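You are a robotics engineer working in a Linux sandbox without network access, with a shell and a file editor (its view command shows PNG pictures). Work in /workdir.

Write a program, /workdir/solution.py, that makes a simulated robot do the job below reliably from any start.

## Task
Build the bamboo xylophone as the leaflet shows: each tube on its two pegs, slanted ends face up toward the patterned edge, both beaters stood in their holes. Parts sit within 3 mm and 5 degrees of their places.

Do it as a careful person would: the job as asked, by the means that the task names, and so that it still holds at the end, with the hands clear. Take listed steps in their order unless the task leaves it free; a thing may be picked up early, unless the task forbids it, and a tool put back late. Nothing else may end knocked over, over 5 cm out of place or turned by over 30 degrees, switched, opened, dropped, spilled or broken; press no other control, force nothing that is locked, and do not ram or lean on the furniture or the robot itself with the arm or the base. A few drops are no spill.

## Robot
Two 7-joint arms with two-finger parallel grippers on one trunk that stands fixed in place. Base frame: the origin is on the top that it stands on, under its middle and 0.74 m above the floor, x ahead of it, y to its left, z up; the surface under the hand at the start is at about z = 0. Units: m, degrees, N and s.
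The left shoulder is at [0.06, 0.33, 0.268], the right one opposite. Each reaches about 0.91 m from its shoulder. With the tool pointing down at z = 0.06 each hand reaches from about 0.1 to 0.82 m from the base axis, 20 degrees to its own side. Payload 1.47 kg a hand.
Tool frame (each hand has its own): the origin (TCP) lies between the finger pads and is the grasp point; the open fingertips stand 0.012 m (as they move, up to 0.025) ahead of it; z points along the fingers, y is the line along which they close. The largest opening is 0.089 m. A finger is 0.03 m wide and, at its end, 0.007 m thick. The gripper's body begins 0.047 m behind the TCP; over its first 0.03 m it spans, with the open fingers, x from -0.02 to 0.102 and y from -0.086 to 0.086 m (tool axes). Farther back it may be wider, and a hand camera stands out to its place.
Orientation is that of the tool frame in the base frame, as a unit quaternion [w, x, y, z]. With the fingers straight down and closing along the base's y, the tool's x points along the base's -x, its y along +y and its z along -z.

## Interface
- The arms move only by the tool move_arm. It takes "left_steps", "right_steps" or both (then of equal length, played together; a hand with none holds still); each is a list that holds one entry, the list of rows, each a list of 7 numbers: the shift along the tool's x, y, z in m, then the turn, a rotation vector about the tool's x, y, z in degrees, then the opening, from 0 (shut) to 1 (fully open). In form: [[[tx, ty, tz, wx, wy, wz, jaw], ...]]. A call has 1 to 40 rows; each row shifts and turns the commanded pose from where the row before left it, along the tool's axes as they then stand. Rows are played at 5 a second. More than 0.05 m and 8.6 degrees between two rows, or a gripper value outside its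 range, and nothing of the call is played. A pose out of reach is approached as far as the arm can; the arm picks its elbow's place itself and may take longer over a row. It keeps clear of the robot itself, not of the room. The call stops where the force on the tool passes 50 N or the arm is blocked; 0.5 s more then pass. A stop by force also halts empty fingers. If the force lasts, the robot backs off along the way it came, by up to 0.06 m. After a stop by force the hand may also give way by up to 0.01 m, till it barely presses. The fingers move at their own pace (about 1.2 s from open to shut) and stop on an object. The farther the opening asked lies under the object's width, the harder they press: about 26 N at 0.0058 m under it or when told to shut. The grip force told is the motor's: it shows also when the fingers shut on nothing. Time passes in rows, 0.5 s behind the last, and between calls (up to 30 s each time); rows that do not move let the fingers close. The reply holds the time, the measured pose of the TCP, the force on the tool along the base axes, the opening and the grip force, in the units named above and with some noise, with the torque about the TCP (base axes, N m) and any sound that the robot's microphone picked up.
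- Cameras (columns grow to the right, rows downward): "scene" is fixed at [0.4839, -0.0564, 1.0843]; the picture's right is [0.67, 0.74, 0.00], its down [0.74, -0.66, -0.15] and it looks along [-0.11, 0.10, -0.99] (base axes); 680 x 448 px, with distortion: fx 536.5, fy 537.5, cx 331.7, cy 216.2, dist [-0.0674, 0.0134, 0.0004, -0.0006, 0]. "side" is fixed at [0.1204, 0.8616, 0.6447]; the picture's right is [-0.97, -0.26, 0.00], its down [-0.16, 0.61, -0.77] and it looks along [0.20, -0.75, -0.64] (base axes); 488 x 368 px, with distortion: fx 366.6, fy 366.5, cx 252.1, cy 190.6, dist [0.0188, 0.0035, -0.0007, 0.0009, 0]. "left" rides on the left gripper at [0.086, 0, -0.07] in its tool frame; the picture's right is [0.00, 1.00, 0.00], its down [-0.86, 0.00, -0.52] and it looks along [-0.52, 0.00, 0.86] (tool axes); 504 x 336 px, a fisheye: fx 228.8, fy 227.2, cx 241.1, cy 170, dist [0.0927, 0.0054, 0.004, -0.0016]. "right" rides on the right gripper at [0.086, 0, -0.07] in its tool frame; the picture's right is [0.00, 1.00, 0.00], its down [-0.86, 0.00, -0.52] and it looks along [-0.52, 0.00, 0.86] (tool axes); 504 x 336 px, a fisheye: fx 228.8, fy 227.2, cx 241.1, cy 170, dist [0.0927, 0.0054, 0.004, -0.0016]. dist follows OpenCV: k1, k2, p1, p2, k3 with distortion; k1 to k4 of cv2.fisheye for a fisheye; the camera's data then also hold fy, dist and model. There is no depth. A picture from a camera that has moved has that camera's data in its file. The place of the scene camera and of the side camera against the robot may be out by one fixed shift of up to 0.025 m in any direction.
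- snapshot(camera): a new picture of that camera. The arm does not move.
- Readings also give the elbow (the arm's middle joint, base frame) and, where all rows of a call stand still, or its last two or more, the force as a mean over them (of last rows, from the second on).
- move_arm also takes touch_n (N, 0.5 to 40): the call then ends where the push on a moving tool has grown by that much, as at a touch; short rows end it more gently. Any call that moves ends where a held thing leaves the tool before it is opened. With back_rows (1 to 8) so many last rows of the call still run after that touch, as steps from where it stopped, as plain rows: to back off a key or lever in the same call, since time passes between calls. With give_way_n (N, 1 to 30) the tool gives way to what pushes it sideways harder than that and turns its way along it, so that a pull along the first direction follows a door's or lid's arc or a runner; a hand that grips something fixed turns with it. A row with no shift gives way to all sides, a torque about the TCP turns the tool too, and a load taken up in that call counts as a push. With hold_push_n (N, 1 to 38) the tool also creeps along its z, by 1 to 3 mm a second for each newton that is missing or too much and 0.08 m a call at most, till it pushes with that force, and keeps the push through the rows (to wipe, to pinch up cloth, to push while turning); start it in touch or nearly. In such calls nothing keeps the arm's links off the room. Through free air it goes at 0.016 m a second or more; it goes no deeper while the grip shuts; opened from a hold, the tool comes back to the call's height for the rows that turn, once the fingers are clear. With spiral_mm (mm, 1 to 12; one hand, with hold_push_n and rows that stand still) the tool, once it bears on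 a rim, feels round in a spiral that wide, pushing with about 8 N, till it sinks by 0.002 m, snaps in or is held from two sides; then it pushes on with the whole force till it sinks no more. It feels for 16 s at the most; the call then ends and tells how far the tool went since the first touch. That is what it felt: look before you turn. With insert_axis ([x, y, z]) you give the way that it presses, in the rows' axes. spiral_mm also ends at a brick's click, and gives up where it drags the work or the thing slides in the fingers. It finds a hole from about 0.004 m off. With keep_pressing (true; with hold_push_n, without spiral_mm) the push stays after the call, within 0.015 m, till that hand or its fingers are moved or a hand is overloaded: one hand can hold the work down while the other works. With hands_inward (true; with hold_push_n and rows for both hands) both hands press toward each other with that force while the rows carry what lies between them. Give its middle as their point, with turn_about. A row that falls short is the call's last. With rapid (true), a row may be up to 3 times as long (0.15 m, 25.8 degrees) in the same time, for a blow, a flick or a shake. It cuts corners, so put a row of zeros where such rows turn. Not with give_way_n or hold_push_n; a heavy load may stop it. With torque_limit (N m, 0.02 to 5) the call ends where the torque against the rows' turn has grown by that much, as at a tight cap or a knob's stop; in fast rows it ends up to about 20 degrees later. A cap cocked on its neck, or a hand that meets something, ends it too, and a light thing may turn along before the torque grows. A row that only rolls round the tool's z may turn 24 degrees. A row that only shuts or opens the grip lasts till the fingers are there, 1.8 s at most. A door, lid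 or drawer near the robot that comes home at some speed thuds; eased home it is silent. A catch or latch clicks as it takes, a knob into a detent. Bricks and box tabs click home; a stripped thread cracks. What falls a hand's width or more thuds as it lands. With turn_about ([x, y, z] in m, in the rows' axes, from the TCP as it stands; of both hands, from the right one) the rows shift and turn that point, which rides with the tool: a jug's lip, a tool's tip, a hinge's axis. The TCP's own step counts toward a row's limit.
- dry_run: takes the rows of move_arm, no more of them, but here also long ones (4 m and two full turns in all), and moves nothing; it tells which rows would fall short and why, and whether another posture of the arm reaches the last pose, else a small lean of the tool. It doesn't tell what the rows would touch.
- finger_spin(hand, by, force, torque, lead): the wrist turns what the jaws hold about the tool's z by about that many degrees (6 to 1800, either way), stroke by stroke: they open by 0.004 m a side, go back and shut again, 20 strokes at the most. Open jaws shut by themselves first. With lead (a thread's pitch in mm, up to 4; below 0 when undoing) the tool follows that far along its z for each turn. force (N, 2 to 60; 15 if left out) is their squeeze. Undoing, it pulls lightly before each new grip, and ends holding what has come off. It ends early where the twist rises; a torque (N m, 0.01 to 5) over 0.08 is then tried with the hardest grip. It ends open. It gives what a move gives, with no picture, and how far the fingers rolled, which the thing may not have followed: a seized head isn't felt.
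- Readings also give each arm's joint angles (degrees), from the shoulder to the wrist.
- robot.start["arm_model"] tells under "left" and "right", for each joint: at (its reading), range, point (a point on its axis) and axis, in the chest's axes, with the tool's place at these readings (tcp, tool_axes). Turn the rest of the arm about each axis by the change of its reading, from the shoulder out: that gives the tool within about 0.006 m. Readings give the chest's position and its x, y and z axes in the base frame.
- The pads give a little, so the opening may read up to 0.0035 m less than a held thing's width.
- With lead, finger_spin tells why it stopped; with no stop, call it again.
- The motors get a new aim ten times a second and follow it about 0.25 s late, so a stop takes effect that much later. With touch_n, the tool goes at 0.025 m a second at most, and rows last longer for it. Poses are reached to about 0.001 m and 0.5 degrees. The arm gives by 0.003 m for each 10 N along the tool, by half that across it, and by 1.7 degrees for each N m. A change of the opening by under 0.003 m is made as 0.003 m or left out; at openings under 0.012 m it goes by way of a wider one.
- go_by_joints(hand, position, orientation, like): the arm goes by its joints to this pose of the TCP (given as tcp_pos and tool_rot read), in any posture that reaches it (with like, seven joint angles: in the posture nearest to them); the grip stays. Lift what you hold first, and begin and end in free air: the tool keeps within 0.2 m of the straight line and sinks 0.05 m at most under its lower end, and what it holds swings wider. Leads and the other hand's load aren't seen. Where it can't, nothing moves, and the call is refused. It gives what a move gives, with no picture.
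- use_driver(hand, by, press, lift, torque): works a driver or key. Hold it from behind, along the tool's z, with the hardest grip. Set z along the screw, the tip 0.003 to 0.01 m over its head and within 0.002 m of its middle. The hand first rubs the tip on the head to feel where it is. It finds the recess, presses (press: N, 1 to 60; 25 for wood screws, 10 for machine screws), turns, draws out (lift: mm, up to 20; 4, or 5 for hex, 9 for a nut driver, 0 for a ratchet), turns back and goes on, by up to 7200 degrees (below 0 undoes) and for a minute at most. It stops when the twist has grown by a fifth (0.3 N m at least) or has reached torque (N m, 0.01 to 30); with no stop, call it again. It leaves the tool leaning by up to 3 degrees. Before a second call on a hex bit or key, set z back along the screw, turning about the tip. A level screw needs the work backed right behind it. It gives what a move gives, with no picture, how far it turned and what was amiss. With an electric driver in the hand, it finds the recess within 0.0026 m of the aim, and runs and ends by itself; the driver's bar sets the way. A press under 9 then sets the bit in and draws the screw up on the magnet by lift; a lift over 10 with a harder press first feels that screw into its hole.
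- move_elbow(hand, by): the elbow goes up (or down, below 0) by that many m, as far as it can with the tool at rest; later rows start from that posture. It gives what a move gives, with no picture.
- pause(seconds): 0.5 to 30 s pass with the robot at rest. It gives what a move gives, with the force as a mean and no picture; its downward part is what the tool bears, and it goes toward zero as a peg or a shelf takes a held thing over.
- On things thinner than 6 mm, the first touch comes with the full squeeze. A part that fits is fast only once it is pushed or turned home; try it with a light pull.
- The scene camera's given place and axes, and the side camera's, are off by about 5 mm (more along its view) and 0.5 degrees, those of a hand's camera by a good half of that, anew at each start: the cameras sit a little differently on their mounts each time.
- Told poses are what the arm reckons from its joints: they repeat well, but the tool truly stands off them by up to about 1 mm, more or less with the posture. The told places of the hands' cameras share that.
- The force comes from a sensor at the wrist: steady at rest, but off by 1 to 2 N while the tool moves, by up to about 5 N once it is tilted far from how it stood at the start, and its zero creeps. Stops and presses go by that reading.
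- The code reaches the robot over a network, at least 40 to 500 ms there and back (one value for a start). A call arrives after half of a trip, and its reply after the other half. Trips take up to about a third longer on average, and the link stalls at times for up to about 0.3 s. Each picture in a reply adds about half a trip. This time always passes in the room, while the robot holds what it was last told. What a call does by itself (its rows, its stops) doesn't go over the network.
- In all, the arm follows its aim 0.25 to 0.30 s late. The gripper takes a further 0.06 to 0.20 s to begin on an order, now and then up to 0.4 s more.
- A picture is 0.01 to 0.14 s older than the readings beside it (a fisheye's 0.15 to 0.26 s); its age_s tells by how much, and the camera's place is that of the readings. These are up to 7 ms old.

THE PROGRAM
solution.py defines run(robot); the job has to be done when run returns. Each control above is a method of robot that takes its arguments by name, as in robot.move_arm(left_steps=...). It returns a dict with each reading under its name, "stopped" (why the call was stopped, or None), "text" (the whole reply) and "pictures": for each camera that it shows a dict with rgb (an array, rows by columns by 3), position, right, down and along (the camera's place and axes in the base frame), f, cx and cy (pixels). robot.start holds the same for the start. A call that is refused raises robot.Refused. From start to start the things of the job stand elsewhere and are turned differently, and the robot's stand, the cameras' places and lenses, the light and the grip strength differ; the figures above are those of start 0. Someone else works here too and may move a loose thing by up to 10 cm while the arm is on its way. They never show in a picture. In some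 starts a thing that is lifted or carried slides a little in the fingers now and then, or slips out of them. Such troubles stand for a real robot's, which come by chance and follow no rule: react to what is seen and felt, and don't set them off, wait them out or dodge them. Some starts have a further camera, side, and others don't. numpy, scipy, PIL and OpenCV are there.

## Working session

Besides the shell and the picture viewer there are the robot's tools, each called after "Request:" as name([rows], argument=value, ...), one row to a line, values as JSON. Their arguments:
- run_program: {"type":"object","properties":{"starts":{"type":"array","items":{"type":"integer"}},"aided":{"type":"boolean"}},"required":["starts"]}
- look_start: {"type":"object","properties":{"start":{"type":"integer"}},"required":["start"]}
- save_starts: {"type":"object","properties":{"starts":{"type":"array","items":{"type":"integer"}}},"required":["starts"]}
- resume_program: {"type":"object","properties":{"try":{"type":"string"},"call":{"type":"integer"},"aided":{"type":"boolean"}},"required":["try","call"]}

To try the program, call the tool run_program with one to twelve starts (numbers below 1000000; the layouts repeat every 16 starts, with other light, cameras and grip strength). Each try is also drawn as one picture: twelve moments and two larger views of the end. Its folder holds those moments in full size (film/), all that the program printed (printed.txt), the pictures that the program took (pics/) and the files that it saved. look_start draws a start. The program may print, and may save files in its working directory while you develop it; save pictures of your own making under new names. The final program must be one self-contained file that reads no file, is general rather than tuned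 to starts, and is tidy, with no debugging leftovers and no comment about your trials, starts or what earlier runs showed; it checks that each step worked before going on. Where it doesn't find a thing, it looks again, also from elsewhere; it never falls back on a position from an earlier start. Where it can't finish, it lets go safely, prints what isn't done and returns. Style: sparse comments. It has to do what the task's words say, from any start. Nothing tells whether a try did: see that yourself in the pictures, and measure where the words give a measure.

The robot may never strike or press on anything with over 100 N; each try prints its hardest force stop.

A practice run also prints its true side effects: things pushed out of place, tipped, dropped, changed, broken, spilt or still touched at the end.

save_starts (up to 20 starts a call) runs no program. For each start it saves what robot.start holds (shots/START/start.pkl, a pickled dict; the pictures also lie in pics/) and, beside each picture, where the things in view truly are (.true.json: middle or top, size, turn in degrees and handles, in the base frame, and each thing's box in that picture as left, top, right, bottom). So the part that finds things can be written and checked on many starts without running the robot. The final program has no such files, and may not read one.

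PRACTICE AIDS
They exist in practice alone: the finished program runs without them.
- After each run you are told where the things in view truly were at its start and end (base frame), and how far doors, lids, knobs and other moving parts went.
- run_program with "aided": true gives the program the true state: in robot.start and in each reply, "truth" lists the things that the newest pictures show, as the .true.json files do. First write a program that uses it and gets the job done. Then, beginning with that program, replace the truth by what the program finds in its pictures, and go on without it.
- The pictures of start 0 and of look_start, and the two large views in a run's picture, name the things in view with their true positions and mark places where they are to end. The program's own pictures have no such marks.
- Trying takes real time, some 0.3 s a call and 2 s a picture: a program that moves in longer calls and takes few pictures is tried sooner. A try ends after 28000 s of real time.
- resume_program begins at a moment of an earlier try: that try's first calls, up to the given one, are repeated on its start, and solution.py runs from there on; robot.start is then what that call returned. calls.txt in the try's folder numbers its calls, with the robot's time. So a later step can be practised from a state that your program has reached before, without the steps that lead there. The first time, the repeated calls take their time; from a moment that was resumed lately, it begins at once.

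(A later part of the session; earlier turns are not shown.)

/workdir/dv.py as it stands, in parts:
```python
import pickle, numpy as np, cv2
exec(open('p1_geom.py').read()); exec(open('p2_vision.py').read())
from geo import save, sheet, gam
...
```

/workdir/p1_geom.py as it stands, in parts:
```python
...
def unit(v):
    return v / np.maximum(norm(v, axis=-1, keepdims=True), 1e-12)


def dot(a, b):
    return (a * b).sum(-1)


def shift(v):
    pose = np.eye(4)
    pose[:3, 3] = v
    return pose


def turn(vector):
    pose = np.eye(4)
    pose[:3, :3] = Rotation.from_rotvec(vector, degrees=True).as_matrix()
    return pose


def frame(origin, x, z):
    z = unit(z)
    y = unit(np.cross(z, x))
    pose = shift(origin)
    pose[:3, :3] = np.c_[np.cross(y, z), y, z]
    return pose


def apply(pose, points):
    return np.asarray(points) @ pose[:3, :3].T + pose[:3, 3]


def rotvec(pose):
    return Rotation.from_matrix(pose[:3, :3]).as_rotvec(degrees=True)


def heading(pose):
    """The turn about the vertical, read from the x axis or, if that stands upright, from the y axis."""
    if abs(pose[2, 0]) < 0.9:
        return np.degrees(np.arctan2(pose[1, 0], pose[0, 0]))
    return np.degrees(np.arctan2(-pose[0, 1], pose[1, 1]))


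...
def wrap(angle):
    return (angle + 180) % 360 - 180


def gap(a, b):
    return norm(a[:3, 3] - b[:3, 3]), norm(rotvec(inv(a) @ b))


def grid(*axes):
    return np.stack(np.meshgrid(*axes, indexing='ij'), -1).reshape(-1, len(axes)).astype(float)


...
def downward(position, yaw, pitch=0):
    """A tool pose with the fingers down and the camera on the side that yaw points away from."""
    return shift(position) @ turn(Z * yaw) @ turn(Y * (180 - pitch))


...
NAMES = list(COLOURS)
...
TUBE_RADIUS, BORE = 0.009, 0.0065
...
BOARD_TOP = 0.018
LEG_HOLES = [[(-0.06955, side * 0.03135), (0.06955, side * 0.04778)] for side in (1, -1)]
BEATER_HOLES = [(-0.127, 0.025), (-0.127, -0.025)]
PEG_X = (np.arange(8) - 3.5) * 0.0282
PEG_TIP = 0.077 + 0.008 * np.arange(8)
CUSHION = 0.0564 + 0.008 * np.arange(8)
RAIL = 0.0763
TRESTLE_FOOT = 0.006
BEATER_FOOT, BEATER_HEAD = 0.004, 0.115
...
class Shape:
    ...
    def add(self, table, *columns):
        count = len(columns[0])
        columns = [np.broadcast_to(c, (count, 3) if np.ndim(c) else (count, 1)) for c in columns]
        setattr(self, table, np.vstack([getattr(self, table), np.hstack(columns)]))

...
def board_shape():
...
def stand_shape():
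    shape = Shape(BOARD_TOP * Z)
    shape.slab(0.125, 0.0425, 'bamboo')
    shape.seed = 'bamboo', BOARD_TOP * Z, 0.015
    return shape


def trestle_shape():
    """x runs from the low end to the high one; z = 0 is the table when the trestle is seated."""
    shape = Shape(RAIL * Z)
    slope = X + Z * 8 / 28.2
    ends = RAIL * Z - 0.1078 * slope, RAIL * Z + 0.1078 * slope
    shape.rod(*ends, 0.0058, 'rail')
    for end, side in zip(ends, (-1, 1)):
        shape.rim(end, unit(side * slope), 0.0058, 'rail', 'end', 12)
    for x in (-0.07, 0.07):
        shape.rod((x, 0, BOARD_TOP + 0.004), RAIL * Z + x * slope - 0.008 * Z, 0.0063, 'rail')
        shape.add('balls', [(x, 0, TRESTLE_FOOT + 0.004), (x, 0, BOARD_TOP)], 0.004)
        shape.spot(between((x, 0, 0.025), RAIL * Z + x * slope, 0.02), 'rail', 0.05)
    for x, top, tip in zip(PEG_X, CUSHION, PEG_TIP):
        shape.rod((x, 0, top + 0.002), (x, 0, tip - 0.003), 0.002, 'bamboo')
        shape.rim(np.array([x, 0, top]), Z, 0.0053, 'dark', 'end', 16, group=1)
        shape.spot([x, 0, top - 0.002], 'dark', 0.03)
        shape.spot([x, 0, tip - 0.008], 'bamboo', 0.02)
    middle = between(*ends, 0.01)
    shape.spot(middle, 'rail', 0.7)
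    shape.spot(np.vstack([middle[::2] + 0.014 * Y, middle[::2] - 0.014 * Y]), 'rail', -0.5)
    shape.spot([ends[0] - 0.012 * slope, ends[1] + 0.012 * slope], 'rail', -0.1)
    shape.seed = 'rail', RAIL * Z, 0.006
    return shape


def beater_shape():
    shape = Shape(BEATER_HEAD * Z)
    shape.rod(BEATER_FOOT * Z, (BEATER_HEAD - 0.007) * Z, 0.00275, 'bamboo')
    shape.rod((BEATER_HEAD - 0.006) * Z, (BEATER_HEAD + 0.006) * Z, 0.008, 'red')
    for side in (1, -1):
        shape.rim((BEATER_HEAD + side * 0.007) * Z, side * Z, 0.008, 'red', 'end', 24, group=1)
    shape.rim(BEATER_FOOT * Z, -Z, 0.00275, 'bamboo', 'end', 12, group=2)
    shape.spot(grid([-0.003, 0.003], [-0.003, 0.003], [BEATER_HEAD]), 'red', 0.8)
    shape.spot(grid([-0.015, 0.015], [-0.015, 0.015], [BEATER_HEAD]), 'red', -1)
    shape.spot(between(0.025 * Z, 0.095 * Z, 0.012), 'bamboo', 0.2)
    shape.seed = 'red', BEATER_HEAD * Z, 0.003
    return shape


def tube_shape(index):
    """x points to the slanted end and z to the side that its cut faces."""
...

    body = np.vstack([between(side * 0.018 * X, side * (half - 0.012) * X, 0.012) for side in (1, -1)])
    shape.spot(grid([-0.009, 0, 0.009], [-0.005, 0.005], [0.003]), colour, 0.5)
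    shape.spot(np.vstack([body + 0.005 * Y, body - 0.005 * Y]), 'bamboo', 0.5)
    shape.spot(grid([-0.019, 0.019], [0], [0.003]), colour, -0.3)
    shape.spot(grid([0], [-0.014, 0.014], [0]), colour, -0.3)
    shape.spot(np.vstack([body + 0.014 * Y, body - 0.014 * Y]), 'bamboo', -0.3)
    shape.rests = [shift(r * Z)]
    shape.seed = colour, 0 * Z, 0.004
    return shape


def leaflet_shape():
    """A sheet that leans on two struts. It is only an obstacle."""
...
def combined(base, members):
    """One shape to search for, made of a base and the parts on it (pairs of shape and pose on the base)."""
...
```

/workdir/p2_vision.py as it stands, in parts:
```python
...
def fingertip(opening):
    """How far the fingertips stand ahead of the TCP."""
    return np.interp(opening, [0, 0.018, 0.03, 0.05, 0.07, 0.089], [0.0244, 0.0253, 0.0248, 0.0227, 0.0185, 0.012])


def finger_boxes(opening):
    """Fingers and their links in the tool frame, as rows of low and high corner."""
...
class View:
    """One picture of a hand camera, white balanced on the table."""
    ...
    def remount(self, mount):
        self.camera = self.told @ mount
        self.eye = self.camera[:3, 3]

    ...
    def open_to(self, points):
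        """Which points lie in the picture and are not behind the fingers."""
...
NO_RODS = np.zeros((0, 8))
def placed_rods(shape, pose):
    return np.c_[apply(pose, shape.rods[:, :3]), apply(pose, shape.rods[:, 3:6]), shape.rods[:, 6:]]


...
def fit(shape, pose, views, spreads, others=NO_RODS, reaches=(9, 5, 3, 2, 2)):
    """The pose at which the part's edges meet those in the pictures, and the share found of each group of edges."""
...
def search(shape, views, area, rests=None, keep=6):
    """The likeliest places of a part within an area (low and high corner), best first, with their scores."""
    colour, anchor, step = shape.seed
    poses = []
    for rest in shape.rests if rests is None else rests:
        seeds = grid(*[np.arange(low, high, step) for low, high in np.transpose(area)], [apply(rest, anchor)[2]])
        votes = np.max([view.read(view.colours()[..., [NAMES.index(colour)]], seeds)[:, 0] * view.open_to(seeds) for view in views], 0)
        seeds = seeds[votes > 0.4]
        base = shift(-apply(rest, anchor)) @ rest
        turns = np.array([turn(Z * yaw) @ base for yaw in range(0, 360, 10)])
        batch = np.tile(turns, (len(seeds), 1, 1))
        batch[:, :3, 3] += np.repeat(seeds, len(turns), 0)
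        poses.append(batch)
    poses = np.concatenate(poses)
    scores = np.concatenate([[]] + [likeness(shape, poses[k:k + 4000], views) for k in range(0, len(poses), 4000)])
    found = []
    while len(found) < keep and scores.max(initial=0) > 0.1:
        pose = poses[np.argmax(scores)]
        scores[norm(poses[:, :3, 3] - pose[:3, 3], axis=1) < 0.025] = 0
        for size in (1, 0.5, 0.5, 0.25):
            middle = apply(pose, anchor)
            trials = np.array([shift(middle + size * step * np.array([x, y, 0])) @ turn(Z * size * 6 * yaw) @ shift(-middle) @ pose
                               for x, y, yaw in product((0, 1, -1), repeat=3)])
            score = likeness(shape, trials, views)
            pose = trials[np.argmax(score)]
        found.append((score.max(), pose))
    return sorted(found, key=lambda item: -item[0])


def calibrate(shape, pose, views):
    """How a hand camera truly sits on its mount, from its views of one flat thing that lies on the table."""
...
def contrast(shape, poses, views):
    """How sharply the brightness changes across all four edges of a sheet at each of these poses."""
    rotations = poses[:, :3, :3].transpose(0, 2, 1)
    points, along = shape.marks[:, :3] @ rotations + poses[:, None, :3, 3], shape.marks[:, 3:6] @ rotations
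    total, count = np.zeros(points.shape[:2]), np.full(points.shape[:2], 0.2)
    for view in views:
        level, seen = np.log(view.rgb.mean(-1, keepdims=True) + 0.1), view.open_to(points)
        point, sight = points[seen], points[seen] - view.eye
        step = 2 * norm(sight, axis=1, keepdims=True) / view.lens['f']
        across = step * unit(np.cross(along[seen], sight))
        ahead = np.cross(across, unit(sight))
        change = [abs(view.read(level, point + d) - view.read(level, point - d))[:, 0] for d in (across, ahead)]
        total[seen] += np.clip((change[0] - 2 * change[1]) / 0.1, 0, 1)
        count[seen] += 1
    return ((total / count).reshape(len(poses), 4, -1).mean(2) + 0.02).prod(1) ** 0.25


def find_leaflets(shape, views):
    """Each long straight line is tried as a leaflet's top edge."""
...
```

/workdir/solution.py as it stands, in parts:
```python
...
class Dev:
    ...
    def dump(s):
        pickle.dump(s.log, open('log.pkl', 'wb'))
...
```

View /workdir/v/o.png

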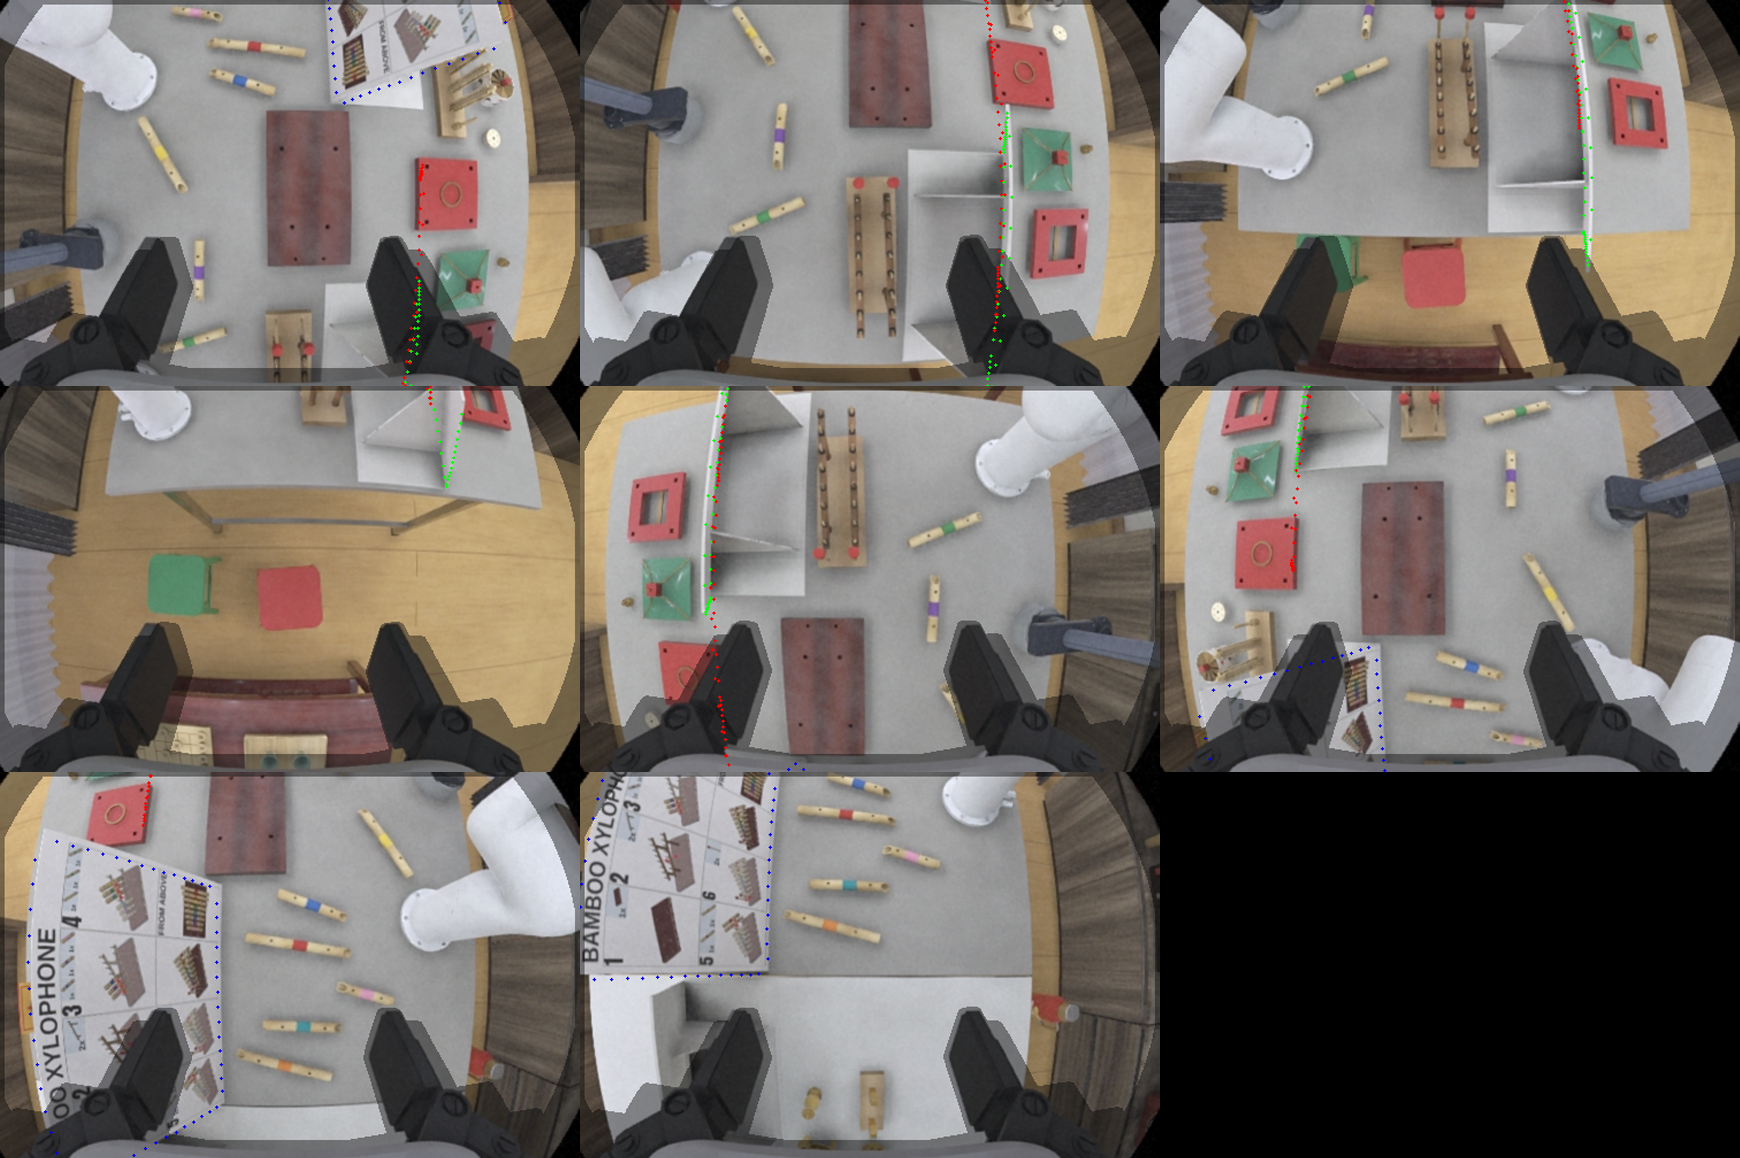

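```bash
cd /workdir; python3 - <<'E'
s=open('p2_vision.py').read()
s=s.replace("""        level, seen = np.log(view.rgb.mean(-1, keepdims=True) + 0.1), view.open_to(points)
""","""        level = np.log(view.rgb.mean(-1, keepdims=True) + 0.1)
        seen = view.open_to(points) & (abs(dot(normal, unit(points - view.eye))) > 0.1)
""")
s=s.replace("""    total, count = np.zeros(points.shape[:2]), np.full(points.shape[:2], 0.2)
""","""    normal = unit(np.cross(along[:, :1], along[:, -1:]))
    total, count = np.zeros(points.shape[:2]), np.full(points.shape[:2], 0.2)
""")
s=s.replace("""    return sorted(found, key=lambda item: -item[0])


""","""    return sorted(found, key=lambda item: -item[0])


""")
a=s.rindex("    return sorted(found, key=lambda item: -item[0])")
s=s[:a]+"""    leaflets = []
    for score, pose in sorted(found, key=lambda item: -item[0]):
        print('   leaflet', round(score, 2), show(pose))  #D
        if score > 0.6 and all(norm(pose[:3, 3] - other[:3, 3]) > 0.42 for other in leaflets):
            leaflets.append(pose)
    return leaflets


"""
open('p2_vision.py','w').write(s)
E
cat > p3_motion.py <<'E'
# ---------------------------------------------------------------- moving

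UPPER_ARM, FOREARM, HAND = np.array([[0.0525, 0, 0.293], [-0.0775, 0, 0.3426], [-0.076, 0, 0.2468]])
JOINT_LOW = np.array([-175, -116, -175, 35, -175, -95, -175])
JOINT_HIGH = np.array([175, 118, 175, 181, 175, 178, 175])
WIDEST = 0.089
TRAVEL_HEIGHT = 0.37
BODY_BOXES = np.array([[[-0.035, -0.055, -0.16], [0.035, 0.055, -0.047]], [[-0.057, -0.02, -0.125], [-0.03, 0.02, -0.082]],
                       [[0.076, -0.018, -0.1], [0.114, 0.018, -0.063]], [[0.035, -0.016, -0.128], [0.085, 0.016, -0.08]]])


class Setback(Exception):
    """A step did not go as planned."""


def about_z(angle):
    c, s, o = np.cos(angle), np.sin(angle), 0 * angle
    return np.stack([c, -s, o, s, c, o, o, o, o + 1], -1).reshape(np.shape(angle) + (3, 3))


def about_y(angle):
    c, s, o = np.cos(angle), np.sin(angle), 0 * angle
    return np.stack([c, o, s, o, o + 1, o, -s, o, c], -1).reshape(np.shape(angle) + (3, 3))


def line_of_poses(a, b, step, angle):
    vector = rotvec(inv(a) @ b)
    count = int(max(norm(b[:3, 3] - a[:3, 3]) / step, norm(vector) / angle)) + 1
    return [shift(t * (b - a)[:3, 3]) @ a @ turn(t * vector) for t in np.arange(1, count + 1) / count]


class Room:
    """Everything to keep clear of, as balls (rows of x, y, z and radius)."""

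    def __init__(self, balls):
        self.balls, self.tree = balls, cKDTree(balls[:, :3])

    def clearance(self, tool, opening, load=None):
        """The least gap to the hand and to the balls that it holds (given in the tool frame)."""
        boxes = np.vstack([finger_boxes(opening), BODY_BOXES])
        balls = self.balls[self.tree.query_ball_point(apply(tool, [0.02, 0, -0.07]), 0.24)]
        local = ((balls[:, :3] - tool[:3, 3]) @ tool[:3, :3])[:, None]
        gaps = norm(np.maximum(np.maximum(boxes[:, 0] - local, local - boxes[:, 1]), 0), axis=-1) - balls[:, 3:]
        lowest = tool[2, 3] + (boxes * tool[2, :3]).min(1).sum(1).min()
        least = min(gaps.min(initial=0.1), lowest)
        if load is not None:
            points = apply(tool, load[:, :3])
            distance, nearest = self.tree.query(points, 6)
            least = min(least, ((distance - self.balls[nearest, 3]).min(1) - load[:, 3]).min(), (points[:, 2] - load[:, 3]).min())
        return least

    def spares(self, tool, elbow, wrist):
        """Whether the arm's links keep off the room (the robot keeps off itself)."""
        balls = self.balls[(self.balls[:, 2] > 0.05) & (self.balls[:, 3] < 0.03)]
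        flange, top = apply(tool, [[0, 0, -0.17], [0, 0, -0.26]])
        for a, b, radius in ((flange, top, 0.047), (top, wrist, 0.055), (wrist, elbow, 0.07)):
            along = np.clip(dot(balls[:, :3] - a, b - a) / dot(b - a, b - a), 0, 1)[:, None]
            if (norm(a + along * (b - a) - balls[:, :3], axis=1) < radius + balls[:, 3]).any() or b[2] < radius + 0.01:
                return False
        return True


class Arm:
    def __init__(self, robot, name):
        self.robot, self.name = robot, name
        self.side = 1 if name == 'left' else -1
        self.shoulder = np.array([0.06, 0.33 * self.side, 0.268])
        self.signs = np.array([-self.side, 1] * 3 + [-self.side])
        self.mount, self.jaw, self.parked = np.eye(4), WIDEST, False
        self.read(robot.start)
        self.aim = self.pose

    def read(self, reply):
        w, x, y, z = reply[self.name + '_tool_rot']
        self.pose = shift(reply[self.name + '_tcp_pos'])
        self.pose[:3, :3] = Rotation.from_quat([x, y, z, w]).as_matrix()
        self.joints = np.array(reply[self.name + '_joint angles'])
        self.opening = reply[self.name + '_gripper_width']
        self.force = np.array(reply[self.name + '_wrist_force'])
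        self.reply = reply  #D
        return reply.get('stopped')

    def chain(self, joints):
        """The tool's pose, and each joint's axis and place."""
        angles = np.radians(joints) * self.signs
        turns = about_z(angles), about_y(angles)
        rotation, point, axes, points = np.eye(3), self.shoulder, [], []
        for k, link in enumerate((0 * Z, 0 * Z, UPPER_ARM, FOREARM, 0 * Z, HAND, 0 * Z)):
            axes.append(rotation[:, 2 - k % 2] * self.signs[k])
            points.append(point)
            rotation = rotation @ turns[k % 2][k]
            point = point + rotation @ link
        pose = shift(point)
        pose[:3, :3] = rotation * (-1, -1, 1)
        return pose, np.array(axes), np.array(points)

    def postures(self, pose):
        """Joint angles that reach a pose, the most natural first."""
        q7 = np.radians(np.tile(np.arange(-174, 175, 1.0), 2))
        hand = pose[:3, :3] @ about_z(-q7 - np.pi)
        wrist = pose[:3, 3] - hand @ HAND - self.shoulder
        upper, fore = norm(UPPER_ARM), norm(FOREARM)
        with np.errstate(invalid='ignore'):
            q4 = np.arccos((dot(wrist, wrist) - upper ** 2 - fore ** 2) / (2 * upper * fore))
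            q4 += np.arctan2(UPPER_ARM[0], UPPER_ARM[2]) - np.arctan2(FOREARM[0], FOREARM[2])
            a, b = about_y(-q4) @ UPPER_ARM + FOREARM, np.einsum('nji,nj->ni', hand, wrist)
            q5 = np.arcsin(-b[:, 1] / a[:, 0])
        q5[len(q5) // 2:] = np.pi - q5[len(q5) // 2:]
        q6 = np.arctan2(a[:, 0] * np.cos(q5), a[:, 2]) - np.arctan2(b[:, 0], b[:, 2])
        r = hand @ about_y(-q6) @ about_z(-q5) @ about_y(-q4)
        q = np.c_[np.arctan2(r[:, 1, 2], r[:, 0, 2]), np.arccos(np.clip(r[:, 2, 2], -1, 1)),
                  np.arctan2(r[:, 2, 1], -r[:, 2, 0]), q4, q5, q6, q7]
        q = wrap(np.degrees(np.vstack([q, q * (1, -1, 1, 1, 1, 1, 1) + np.pi * np.array([1, 0, 1, 0, 0, 0, 0])])) * self.signs)
        q = q[(np.minimum(q - JOINT_LOW, JOINT_HIGH - q) > 2).all(1) & (abs(q[:, [2, 4]]) < 90).all(1)]
        return q[np.argsort(self.strain(q))]

    @staticmethod
    def strain(joints):
        margin = np.minimum(joints - JOINT_LOW, JOINT_HIGH - joints)
        return (np.maximum(20 - margin, 0) ** 2).sum(-1) / 100 + (joints[..., 2] / 60) ** 2 + (joints[..., 4] / 60) ** 2

    def follow(self, joints, poses, room):
        """The joint angles after the tool has passed through these poses, or None if the arm can't do that."""
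        last = self.chain(joints)[0]
        for waypoint in poses:
            for pose in line_of_poses(last, waypoint, 0.04, 12):
                for attempt in range(6):
                    tool, axes, points = self.chain(joints)
                    error = np.r_[(pose - tool)[:3, 3], np.radians(rotvec(pose @ inv(tool)))]
                    if norm(error) < 0.003:
                        break
                    joints = joints + np.degrees(np.linalg.pinv(np.c_[np.cross(axes, tool[:3, 3] - points), axes].T) @ error)
                if attempt == 5 or (np.minimum(joints - JOINT_LOW, JOINT_HIGH - joints) < 2).any():
                    return None
                if not room.spares(tool, points[3], points[4]):
                    return None
            last = waypoint
        return joints

    def rows(self, poses, step, angle):
        rows, last = [], self.aim
        for waypoint in poses:
            for pose in line_of_poses(last, waypoint, step, angle):
                change = inv(last) @ pose
                rows.append([float(v) for v in (*change[:3, 3], *rotvec(change), self.jaw / WIDEST)])
                last = pose
        return rows

    def can_follow(self, poses):
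        try:
            text = self.robot.dry_run(**{self.name + '_steps': [self.rows(poses, 1, 90)]})['text']
        except self.robot.Refused as refusal:
            text = str(refusal)
        if 'every row is in reach' not in text: print('   dry run:', text[:400])  #D
        return 'every row is in reach' in text

    def play(self, rows, **options):
        self.parked = False
        return self.read(self.robot.move_arm(**{self.name + '_steps': [rows]}, **options))

    def move(self, poses, step=0.035, **options):
        """Goes through the poses in straight lines; returns why it stopped short, if it did."""
        rows, stopped = self.rows(poses, step, 7), None
        for first in range(0, len(rows), 40):
            stopped = stopped or self.play(rows[first:first + 40], **options)
        distance, angle = gap(self.pose, poses[-1])
        if not stopped and (distance > 0.004 or angle > 2):
            stopped = 'fell short'
        self.aim = self.pose if stopped else poses[-1]
        return stopped

    def go(self, poses, **options):
        stopped = self.move(poses, **options)
        if stopped:
            raise Setback(f'the {self.name} arm stopped: {stopped}')

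    def jump(self, pose, joints=None):
        """Goes by the joints, which is safe only at the travel height."""
        joints = next(iter(self.postures(pose)), None) if joints is None else joints
        if joints is None:
            return False
        x, y, z, w = Rotation.from_matrix(pose[:3, :3]).as_quat().tolist()
        try:
            reply = self.robot.go_by_joints(hand=self.name, position=pose[:3, 3].tolist(), orientation=[w, x, y, z], like=joints.tolist())
        except self.robot.Refused as refusal:
            print('   refused', show(pose), joints, refusal)  #D
            return False
        stopped = self.read(reply)
        self.aim, self.parked = self.pose, False
        self.aim = pose if not stopped and gap(pose, self.pose)[0] < 0.003 else self.pose  #D
        return not stopped

    def grip(self, opening):
        if opening != self.jaw:
            self.jaw = opening
            self.play(self.rows([self.aim], 1, 1))

    def look(self):
        self.read(self.robot.pause(seconds=0.5))
        picture = self.robot.snapshot(camera=self.name)['pictures'][self.name]
        record(self, picture)  #D
        return View(picture, self.pose, self.opening, self.mount)


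def find_route(arm, joints, room, start, end, opening, load=None):
    """Yields ways from one tool pose to another, low ones first, each with the joint angles at its end."""
    margin = np.clip(min(room.clearance(pose, opening, load) for pose in (start, end)) - 0.001, 0.003, 0.012)
    a, b = start[:3, 3], end[:3, 3]
    levels = np.unique(np.r_[a[2], b[2], np.arange(min(a[2], b[2]) + 0.025, 0.42, 0.025)])
    swing = wrap(heading(end) - heading(start))
    aside = unit(np.cross(b - a, Z))
    detours = [0, 0.08, -0.08, 0.18, -0.18]
    for detour, yaw in product(detours, (swing, swing - 360 * np.sign(swing))):
        count = int(max((norm(b - a) + 2 * abs(detour)) / 0.025, abs(yaw) / 10)) + 1
        lean = rotvec(inv(turn(Z * yaw) @ start) @ end)
        track = [shift((a + t * (b - a) + np.sin(np.pi * t) * detour * aside) * (1, 1, 0)) @ turn(Z * yaw * t) @ shift(-a) @ start @ turn(t * lean)
                 for t in np.linspace(0, 1, count + 1)]
        if arm.follow(joints, [shift((a[2] + k / count * (b - a)[2]) * Z) @ pose for k, pose in enumerate(track)], NO_ROOM) is None:
            continue
        free = np.array([[room.clearance(shift(z * Z) @ pose, opening, load) >= margin for z in levels] for pose in track])
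        steps = lowest_way(free, levels, np.searchsorted(levels, a[2]), np.searchsorted(levels, b[2]))
        if steps is not None:
            poses = [shift(levels[level] * Z) @ track[k] for k, level in steps]
            last = arm.follow(joints, poses, room)
            if last is not None:
                yield poses, last


def lowest_way(free, levels, first, last):
    """The lowest way through a table of free places (along the track by height), as pairs of indices."""
    ways = {first: (0, [])}
    for k, column in enumerate(free):
        runs = np.cumsum(~column)
        reached = {}
        for level in np.flatnonzero(column):
            options = [(cost + 3 * abs(levels[level] - levels[old]) + levels[level], way + [(k, old)] + [(k, level)] * (old != level))
                       for old, (cost, way) in ways.items() if column[old] and runs[old] == runs[level]]
            if options:
                reached[level] = min(options)
        ways = reached
    return ways[last][1] if last in ways else None


NO_ROOM = Room(np.zeros((0, 4)))

E
sed -i 's/+ \[(k, level)\] \* (old != level))/+ [(k, level)] * int(old != level))/' p3_motion.py
cat > p4_job.py <<'E'
# ---------------------------------------------------------------- the job

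TABLE = np.array([[-0.05, -0.9], [0.75, 0.9]])
ON_TABLE = (6, 6, 0.5, 0.2, 0.2, 4)
ROBOT_BALLS = np.vstack([np.c_[grid([0.06], [-0.33, 0.33], np.arange(0, 0.18, 0.03)), [0.065] * 12],
                         np.c_[grid([0.06], [-0.33, 0.33], [0.22, 0.27, 0.32]), [0.095] * 6],
                         np.c_[grid([0], [0], np.arange(0, 0.3, 0.03)), [0.055] * 10]])


class Part:
    def __init__(self, name, shape):
        self.name, self.shape = name, shape
        self.pose, self.base = None, None

    def balls(self, pose=None):
        return np.c_[apply(self.pose if pose is None else pose, self.shape.balls[:, :3]), self.shape.balls[:, 3]]

    def grasps(self):
        """Tool poses in the part's frame, each with how awkward it is."""
        for yaw, pitch in product(self.yaws, (0, 15, -15, 30, -30)):
            corner = 0.015 * np.sin(np.radians(abs(pitch)))
            yield abs(pitch) / 10, downward((self.tips + corner) * Z, yaw, pitch) @ shift(-fingertip(self.width) * Z)


class Trestle(Part):
    width, opening, release, tips, yaws, depth = 0.0116, 0.026, 0.022, RAIL - 0.01, (0, 180), BOARD_TOP - TRESTLE_FOOT
    lying, held = (4, 4, 0.7, 1, 0.2, 3), (1.5, 0.5, 1.5, 1.5, 1.5, 1)


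class Tube(Part):
    width, opening, release, tips, yaws, depth = 0.018, 0.03, 0.022, -0.006, (0, 180), PEG_TIP[0] - CUSHION[0]
    lying, held = (4, 4, 0.5, 10, 0.3, 3), (1.5, 0.5, 1, 6, 1.5, 0.7)


class Beater(Part):
    width, opening, release, tips, yaws, depth = 0.016, 0.028, 0.026, BEATER_HEAD - 0.009, range(0, 360, 45), BOARD_TOP - BEATER_FOOT
    lying, held = (4, 4, 0.5, 1, 1, 0.01), (1, 0.5, 1, 1.5, 2.5, 0.01)


def flat(pose):
    return shift(pose[:3, 3] * (1, 1, 0)) @ turn(Z * heading(pose))


class Job:
    def __init__(self, robot):
        self.arms = [Arm(robot, 'right'), Arm(robot, 'left')]
        self.board, self.stand = Part('board', board_shape()), Part('stand', stand_shape())
        self.trestles = [Trestle(f'trestle {k + 1}', trestle_shape()) for k in range(2)]
        self.tubes = [Tube(f'{NAMES[k]} tube', tube_shape(k)) for k in range(8)]
        self.beaters = [Beater(f'beater {k + 1}', beater_shape()) for k in range(2)]
        self.parts = self.trestles + self.tubes + self.beaters
        self.fixed = ROBOT_BALLS
        self.holding = None

    def room(self, without=None):
        things = [self.board, self.stand] + self.parts
        return Room(np.vstack([self.fixed] + [p.balls() for p in things if p.pose is not None and p is not without]))

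    def rods(self, without):
        return np.vstack([NO_RODS] + [placed_rods(p.shape, p.pose) for p in self.parts if p.pose is not None and p is not without])

    # ---- getting about

    def rise(self, arm):
        if arm.pose[2, 3] > TRAVEL_HEIGHT - 0.005:
            return
        room = self.room()
        for entry in self.entries(arm, arm.aim):
            way = self.way_down(entry, arm.aim, room, arm.jaw, strict=False)
            if way and arm.follow(arm.joints, way[::-1], room) is not None and arm.can_follow(way[::-1]):
                return arm.go(way[::-1])
        print('   no planned way up')  #D
        arm.move([shift((TRAVEL_HEIGHT - arm.aim[2, 3]) * Z) @ arm.aim])

    def take_turn(self, arm):
        """Parks the other arm and lifts this one to the travel height."""
        for other in self.arms:
            self.rise(other)
            if other is not arm and not other.parked:
                other.parked = other.jump(downward((0.19, 0.81 * other.side, 0.45), 180 + 75 * other.side))

    @staticmethod
    def entries(arm, pose):
        """Poses at the travel height from which to go down to this one."""
        out = (pose[:3, 3] - arm.shoulder) * (1, 1, 0)
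        for inward, sideways in ((0, 0), (0.06, 0), (0.03, 0.07), (0.03, -0.07), (0.14, 0), (-0.06, 0)):
            place = (np.clip(norm(out), 0.22, 0.56) - inward) * unit(out) + sideways * np.cross(Z, unit(out))
            yield shift(place - out + (TRAVEL_HEIGHT - pose[2, 3]) * Z) @ pose

    @staticmethod
    def way_down(entry, pose, room, opening, strict=True):
        least = 0.008 if strict else min(0.008, room.clearance(pose, opening) - 0.001)
        for above in (0.06, 0.15, 0):
            way = [entry, shift(min(above, entry[2, 3] - pose[2, 3]) * Z) @ pose, pose]
            poses = line_of_poses(*way[:2], 0.02, 10) + line_of_poses(*way[1:], 0.02, 10)
            if all(room.clearance(p, opening) >= least for p in poses):
                return way

    def ways_to(self, arm, pose, opening):
        """Yields ways down to a pose, with the joint angles at their top and at their end."""
        room = self.room()
        for entry in self.entries(arm, pose):
            way = self.way_down(entry, pose, room, opening)
            for joints in arm.postures(entry)[:16:15] if way else []:
                last = arm.follow(joints, way, room)
                if last is not None:
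                    yield way, joints, last

    def visit(self, arm, pose):
        """Takes the empty hand to a pose and returns the views from the travel height and from there."""
        self.take_turn(arm)
        for way, joints, _ in self.ways_to(arm, pose, arm.jaw):
            if arm.jump(way[0], joints) and arm.can_follow(way):
                high = arm.look()
                arm.go(way)
                return [high, arm.look()]
        return []

    # ---- finding things

    def survey(self):
        views = {}
        for arm in self.arms:
            self.take_turn(arm)
            arm.grip(WIDEST)
            tool = downward(0 * Z, 90 * arm.side, -31)
            views[arm] = []
            for x, y in ((0.26, -0.1), (0.46, 0.12), (0.44, 0.42), (0.26, 0.66)):
                if arm.jump(shift(np.array([x, y * arm.side, 0.48]) - apply(tool, [0.086, 0, -0.07])) @ tool):
                    views[arm].append(arm.look())
        return views

    def find_board(self, views, area=TABLE):
        for _, pose in search(self.board.shape, views, area, keep=3):
            pose, found = max((fit(self.board.shape, pose @ turn(Z * yaw), views, (8, 8, 2, 0.3, 0.3, 4)) for yaw in (0, 180)), key=lambda f: f[1][1])
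            print('   board', show(pose), found)  #D
            if found[1] > 0.3:
                self.board.pose = flat(pose)
                return True
        return False

    def find_stand(self, views):
        members = [(p, shift([x, y, 0])) for pair, x in ((self.trestles, 0.0135), (self.beaters, -0.1115)) for p, y in zip(pair, (0.024, -0.024))]
        for score, pose in search(combined(self.stand.shape, [(p.shape, place) for p, place in members]), views, TABLE)[:1]:
            if score > 0.35:
                self.stand.pose = flat(fit(self.stand.shape, pose, views, ON_TABLE)[0])
                for part, place in members:
                    part.pose, part.base = self.stand.pose @ place, self.stand
                for part, _ in members:
                    part.pose, found = fit(part.shape, part.pose, views, part.lying, self.rods(part), (4, 3, 2, 2))
                    print('  ', part.name, show(part.pose), found)  #D

    def find_tube(self, tube, views, area=TABLE):
        for score, pose in search(tube.shape, views, area, keep=3)[:1]:
            if score > 0.6:
                tube.pose, found = max((fit(tube.shape, pose @ turn(Z * yaw), views, tube.lying) for yaw in (0, 180)), key=lambda f: f[1][2])
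                print('  ', tube.name, round(score, 2), show(tube.pose), found)  #D

    def calibrate(self, arm, views):
        """Looks at the board from opposite sides, high and low, to learn how the camera sits."""
        arm.grip(WIDEST)
        room, middle = self.room(), self.board.pose[:3, 3]
        out = (middle - arm.shoulder) * (1, 1, 0)
        middle = middle - unit(out) * max(norm(out) - 0.55, 0)
        options = []
        for height, yaw in product((0.15, 0.19, 0.23), range(0, 180, 30)):
            pair = [downward(middle + height * Z, yaw + side) @ shift(-0.02 * X) for side in (0, 180)]
            options.append((height - min(min(room.clearance(p, WIDEST) for p in pair), 0.05) * 2, pair))
        for _, pair in sorted(options, key=lambda option: option[0]):
            if all(next(self.ways_to(arm, pose, WIDEST), None) for pose in pair):
                break
        close = [view for pose in pair for view in self.visit(arm, pose)]
        arm.mount, pose, found = calibrate(self.board.shape, self.board.pose, views + close)
        print('   mount', arm.name, show(arm.mount), show(pose), found, len(close))  #D
        self.board.pose = flat(pose)
        for view in views + close:
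            view.remount(arm.mount)
        return close

    def get_to_know(self):
        views = self.survey()
        every = [view for arm in self.arms for view in views[arm]]
        shape = leaflet_shape()
        leaflets = find_leaflets(shape, every)
        self.fixed = np.vstack([ROBOT_BALLS] + [Part('leaflet', shape).balls(pose) for pose in leaflets])
        if not self.find_board(every):
            raise Setback('the board was not found')
        self.find_stand(every)
        for arm in self.arms[::-1]:
            every += self.calibrate(arm, views[arm])
        self.find_stand(every)
        for tube in self.tubes:
            self.find_tube(tube, every)

    def recheck(self, part, views, spreads, least):
        """Refits a part where it is thought to be; what stands on it moves along."""
        pose, found = fit(part.shape, part.pose, views, spreads, self.rods(part), (6, 4, 2, 2))
        print('   recheck', part.name, show(inv(part.pose) @ pose), found)  #D
        if found[0] < least:
            return False
        self.put(part, pose)
        return True

    def put(self, part, pose):
        for other in self.parts:
            if other.base is part:
                other.pose = pose @ inv(part.pose) @ other.pose
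        part.pose = pose

    # ---- placing parts

    def places(self, part):
        """The poses in which a part is seated."""
        if part in self.tubes:
            k = self.tubes.index(part)
            back, front = sorted((apply(t.pose, [PEG_X[k], 0, CUSHION[k]]) for t in self.trestles), key=lambda p: -dot(p, self.board.pose[:3, 1]))
            up = sum(t.pose[:3, 2] for t in self.trestles) / 2
            return [frame((back + front) / 2 + TUBE_RADIUS * up, front - back, up)]
        if part in self.trestles:
            ends = [np.c_[holes, (0, 0)] for holes in LEG_HOLES]
            places = [frame(pair.mean(0), pair[1] - pair[0], Z) for pair in ends]
        else:
            places = [shift([x, y, 0]) @ turn(Z * yaw) for x, y in BEATER_HOLES for yaw in range(0, 360, 45)]
        taken = [p.pose[:3, 3] for p in self.parts if p.base is self.board and p is not part and type(p) is type(part)]
        places = [self.board.pose @ place for place in places]
        return [place for place in places if all(norm(place[:3, 3] - other) > 0.02 for other in taken)]

    def plan(self, part, places, barred):
        """An arm, a grasp, a way down to it and a place that can be reached with it."""
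        room, options = self.room(part), []
        for arm, (number, (awkward, grasp)) in product(self.arms, enumerate(part.grasps())):
            pick = part.pose @ grasp
            first = arm.postures(pick)
            if (arm.name, number) in barred or not len(first):
                continue
            at_pick = room.clearance(shift(0.004 * Z) @ pick, part.opening)
            for place in places if at_pick > 0.001 else []:
                last, at_place = arm.postures(place @ grasp), room.clearance(place @ grasp, part.release)
                if len(last) and at_place > -0.001:
                    cost = awkward + arm.strain(first[0]) + arm.strain(last[0]) + abs(last[0, 6] - first[0, 6]) / 200
                    options.append((cost + arm.parked * 0.3, number, arm, grasp, place))
        print('   options', len(options))  #D
        for cost, number, arm, grasp, place in sorted(options, key=lambda option: option[0]):
            pick = part.pose @ grasp
            load = part.balls(inv(grasp))
            lifted, over = shift(0.035 * Z) @ pick, shift((part.depth + 0.015) * Z) @ place @ grasp
            for way, top, joints in self.ways_to(arm, shift(0.05 * Z) @ pick, part.opening):
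                joints = arm.follow(joints, [pick, lifted], room)
                route = joints is not None and next(find_route(arm, joints, room, lifted, over, part.width, load), None)
                if route and arm.follow(route[1], [place @ grasp], room) is not None:
                    print('   plan', arm.name, number, round(cost, 2), top, route[1], 'height', max(p[2, 3] for p in route[0]))  #D
                    return arm, number, grasp, way, top, place
                break
        return None

    def pick(self, part, arm, grasp, way, top):
        self.take_turn(arm)
        arm.grip(part.opening)
        if not arm.jump(way[0], top) or not arm.can_follow(way + [part.pose @ grasp]):
            return False
        arm.go(way)
        for height in (0.03, None):
            if not self.recheck(part, [arm.look()], part.lying, 0.4):
                raise Setback(f'the {part.name} is not where it was')
            pose = part.pose if part in self.trestles else shift(apply(part.pose, part.shape.centre)) @ turn(Z * heading(part.pose)) @ shift(-part.shape.centre)
            if height:
                arm.go([shift(height * Z) @ pose @ grasp])
        target = pose @ grasp
        slack = shift((arm.aim - arm.pose)[:3, 3] * (1, 1, 0))
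        arm.go([slack @ shift(0.02 * Z) @ target, slack @ target], step=0.005, touch_n=4)
        print('   at pick', show(inv(target) @ arm.pose), arm.force)  #D
        self.holding = inv(arm.pose) @ part.pose
        self.holding[1, 3] -= apply(self.holding, part.shape.centre)[1]
        arm.grip(0)
        print('   gripped', arm.opening, arm.force, show(inv(target) @ arm.pose))  #D
        if not -0.004 < arm.opening - part.width < 0.002:
            raise Setback(f'the {part.name} was missed')
        part.base = None
        arm.go([shift(0.018 * Z) @ arm.aim], step=0.004)
        arm.go([shift(0.017 * Z) @ arm.aim])
        return True

    def check_hold(self, part, arm, view):
        pose, found = fit(part.shape, arm.pose @ self.holding, [view], part.held, reaches=(9, 5, 3, 2, 2))
        print('   held', show(inv(self.holding) @ inv(arm.pose) @ pose), found, arm.opening)  #D
        self.holding, part.pose = inv(arm.pose) @ pose, pose

    def carry(self, part, arm, place):
        over = shift((part.depth + 0.015) * Z) @ place @ inv(self.holding)
        for poses, _ in find_route(arm, arm.joints, self.room(part), arm.aim, over, part.width, part.balls(self.holding)):
            if arm.can_follow(poses[len(poses) % 2::2][-38:] + [place @ inv(self.holding)]):
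                return arm.go(poses)
        raise Setback(f'there is no way to carry the {part.name}')

    def insert(self, part, arm, place):
        for attempt in range(4):
            view = arm.look()
            self.check_hold(part, arm, view)
            if not self.recheck(self.board, [view], (4, 4, 0.5, 0.15, 0.15, 2), 0.4):
                raise Setback('the board is not where it was')
            for trestle in self.trestles if part in self.tubes else []:
                self.recheck(trestle, [view], (0.5, 0.5, 0.2, 0.5, 0.05, 0.3), 0.3)
            place = min(self.places(part), key=lambda p: np.dot(gap(p, place), (1, 1e-3)))
            over = shift((part.depth + 0.005) * Z) @ place
            error = inv(over) @ part.pose
            print('   align', show(error))  #D
            ends = part.shape.feet
            if attempt and norm((apply(error, ends) - ends)[:, :2], axis=1).max() < 0.0006:
                break
            arm.go([over @ inv(part.pose) @ arm.aim], step=0.01)
        drop = part.pose[2, 3] - place[2, 3]
        start = arm.pose
        stopped = arm.move([shift(-(drop + 0.002) * Z) @ arm.aim], step=0.0015, touch_n=4)
        left = drop - (start - arm.pose)[2, 3]
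        print('   down', round(left * 1000, 1), show(inv(start) @ arm.pose), arm.force, stopped)  #D
        if left > 0.002:
            arm.look()  #D
            arm.play([[0] * 7] * 3, hold_push_n=10, spiral_mm=4)
            arm.aim = arm.pose
            left = drop - (start - arm.pose)[2, 3]
            print('   spiral', round(left * 1000, 1), show(inv(start) @ arm.pose), arm.force, arm.reply['text'][:300])  #D
        arm.look()  #D
        arm.grip(part.release)
        self.holding = None
        part.pose, part.base = place, self.board
        arm.go([shift(0.05 * Z) @ arm.aim], step=0.01)
        view = arm.look()
        self.recheck(self.board, [view], (4, 4, 0.5, 0.15, 0.15, 2), 0.4)
        self.recheck(part, [view], (1, 1, 1, 2, 1, 1), 0.3)

    def install(self, part):
        barred = set()
        for _ in range(3):
            plan = self.plan(part, self.places(part), barred)
            if not plan:
                raise Setback('no plan')
            arm, number, grasp, way, top, place = plan
            if not self.pick(part, arm, grasp, way, top):
                barred.add((arm.name, number))
                continue
            self.check_hold(part, arm, arm.look())
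            self.carry(part, arm, place)
            return self.insert(part, arm, place)


def run(robot):
    job = Job(robot)
    job.get_to_know()
    for part in job.parts:
        print('==', part.name, job.arms[0].reply['t'], job.arms[1].reply['t'])  #D
        job.install(part)
    job.take_turn(None)
E
python3 - <<'E'
s=open('/workdir/p1_geom.py').read()
s=s.replace("    shape.seed = 'rail', RAIL * Z, 0.006\n","    shape.seed = 'rail', RAIL * Z, 0.006\n    shape.feet = grid([-0.07, 0.07], [0], [TRESTLE_FOOT])\n")
s=s.replace("    shape.seed = 'red', BEATER_HEAD * Z, 0.003\n","    shape.seed = 'red', BEATER_HEAD * Z, 0.003\n    shape.feet = np.array([BEATER_FOOT * Z])\n")
s=s.replace("    shape.seed = colour, 0 * Z, 0.004\n","    shape.seed = colour, 0 * Z, 0.004\n    shape.feet = shape.holes - r * Z\n")
open('/workdir/p1_geom.py','w').write(s)
E
cat > p5_dev.py <<'E'


import pickle, traceback, time
np.set_printoptions(precision=2, suppress=True, linewidth=170)
LOG = []
JOB = []
def show(pose):
    return np.r_[pose[:3, 3] * 1000, Rotation.from_matrix(pose[:3, :3]).as_euler('ZYX', degrees=True)]
def record(arm, picture):
    p = dict(picture); p.update(name=arm.name, pose={arm.name: (arm.pose[:3, 3], arm.pose[:3, :3])}, width={arm.name: arm.opening}, mount=arm.mount)
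    j = JOB[0]
    p['parts'] = {t.name: t.pose for t in j.parts + [j.board, j.stand]}; p['holding'] = j.holding
    print('   [pic %d t=%.0f]' % (len(LOG), arm.reply['t']), end='')
    LOG.append(p)
_run, _init = run, Job.__init__
def _new(self, robot):
    JOB.append(self); _init(self, robot)
Job.__init__ = _new
def run(robot):
    import io, contextlib
    out = io.StringIO(); t0 = time.process_time()
    with contextlib.redirect_stdout(out):
        try:
            _run(robot)
        except Exception:
            traceback.print_exc(file=out)
    open('dev.txt', 'w').write(out.getvalue())
    pickle.dump(LOG, open('log.pkl', 'wb'))
    lines = [l for l in out.getvalue().splitlines() if not l.startswith((' ', '=='))]
    print('\n'.join(lines[-8:])); print('cpu', round(time.process_time() - t0), 'pics', len(LOG))
E
cat > mk.sh <<'E'
#!/bin/bash
# mk.sh: dev build; mk.sh final: clean build
cd /workdir
if [ "$1" = final ]; then cat p1_geom.py p2_vision.py p3_motion.py p4_job.py | grep -v '#D$' > solution.py
else cat p1_geom.py p2_vision.py p3_motion.py p4_job.py p5_dev.py > solution.py; fi
python3 -c "import ast;ast.parse(open('solution.py').read())"
E
chmod +x mk.sh; ./mk.sh
```

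```text
(no output)
```

Request:
run_program(starts=[5])

```text
start 5: the program ran to its end; ended at 282 s after 142 calls; force stops 0; side effects: none; picture: runs/006_start5/film.png
truly, at the start (base frame, m): xylophone board middle [0.434, -0.011, 0.009], turned 174.0 degrees; trestle middle [0.311, -0.285, 0.07], turned -111.0 degrees; beater middle [0.357, -0.17, 0.063], turned -111.0 degrees; trestle middle [0.356, -0.303, 0.07], turned -111.0 degrees; beater middle [0.402, -0.187, 0.063], turned -111.0 degrees; pink banded bamboo tube middle [0.29, 0.327, 0.009], turned -98.0 degrees; purple banded bamboo tube middle [0.105, -0.234, 0.009], turned -71.0 degrees; blue banded bamboo tube middle [0.328, 0.221, 0.009], turned -91.0 degrees; teal banded bamboo tube middle [0.274, 0.45, 0.009], turned -102.0 degrees; green banded bamboo tube middle [0.128, -0.029, 0.009], turned 138.0 degrees; yellow banded bamboo tube middle [0.237, 0.16, 0.009], turned -107.0 degrees; orange banded bamboo tube middle [0.311, 0.391, 0.009], turned -90.0 degrees; red banded bamboo tube middle [0.335, 0.277, 0.009], turned -90.0 degrees; trestle stand middle [0.339, -0.281, 0.009], turned -111.0 degrees; lantern leaflet middle [0.551, -0.38, 0.133], turned 90.0 degrees; xylophone leaflet middle [0.553, 0.374, 0.133], turned -92.0 degrees
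truly, at the end (base frame, m): xylophone board middle [0.437, -0.01, 0.009], turned 173.0 degrees; trestle middle [0.441, 0.03, 0.07], turned 166.0 degrees; beater middle [0.357, -0.17, 0.063], turned -111.0 degrees; trestle middle [0.431, -0.049, 0.07], turned 179.0 degrees; beater middle [0.402, -0.187, 0.063], turned -111.0 degrees; pink banded bamboo tube middle [0.29, 0.327, 0.009], turned -98.0 degrees; purple banded bamboo tube middle [0.105, -0.234, 0.009], turned -71.0 degrees; blue banded bamboo tube middle [0.328, 0.221, 0.009], turned -91.0 degrees; teal banded bamboo tube middle [0.274, 0.45, 0.009], turned -102.0 degrees; green banded bamboo tube middle [0.128, -0.029, 0.009], turned 138.0 degrees; yellow banded bamboo tube middle [0.237, 0.16, 0.009], turned -107.0 degrees; orange banded bamboo tube middle [0.311, 0.391, 0.009], turned -90.0 degrees; red banded bamboo tube middle [0.335, 0.277, 0.009], turned -90.0 degrees; lantern base middle [0.7, 0.0, 0.011], turned 90.0 degrees; spindle middle [0.715, 0.135, 0.047], turned 90.0 degrees; grooved post middle [0.715, 0.175, 0.073], turned 90.0 degrees
left_tool_rot: [0.002, 0.795, 0.607, 0.0]
left_wrist_force: [0.2, 0.0, 0.1]
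left_mean force: [0.19, -0.03, 0.13]
left_moment: [-0.01, 0.04, 0.01]
left_gripper_width: 0.0888
left_finger_force: 0.1
left_joint angles: [-70.6, 10.4, -5.2, 67.0, 1.2, 102.7,
<run_path>.Setback: the right arm stopped: fell short
cpu 33 pics 34
```

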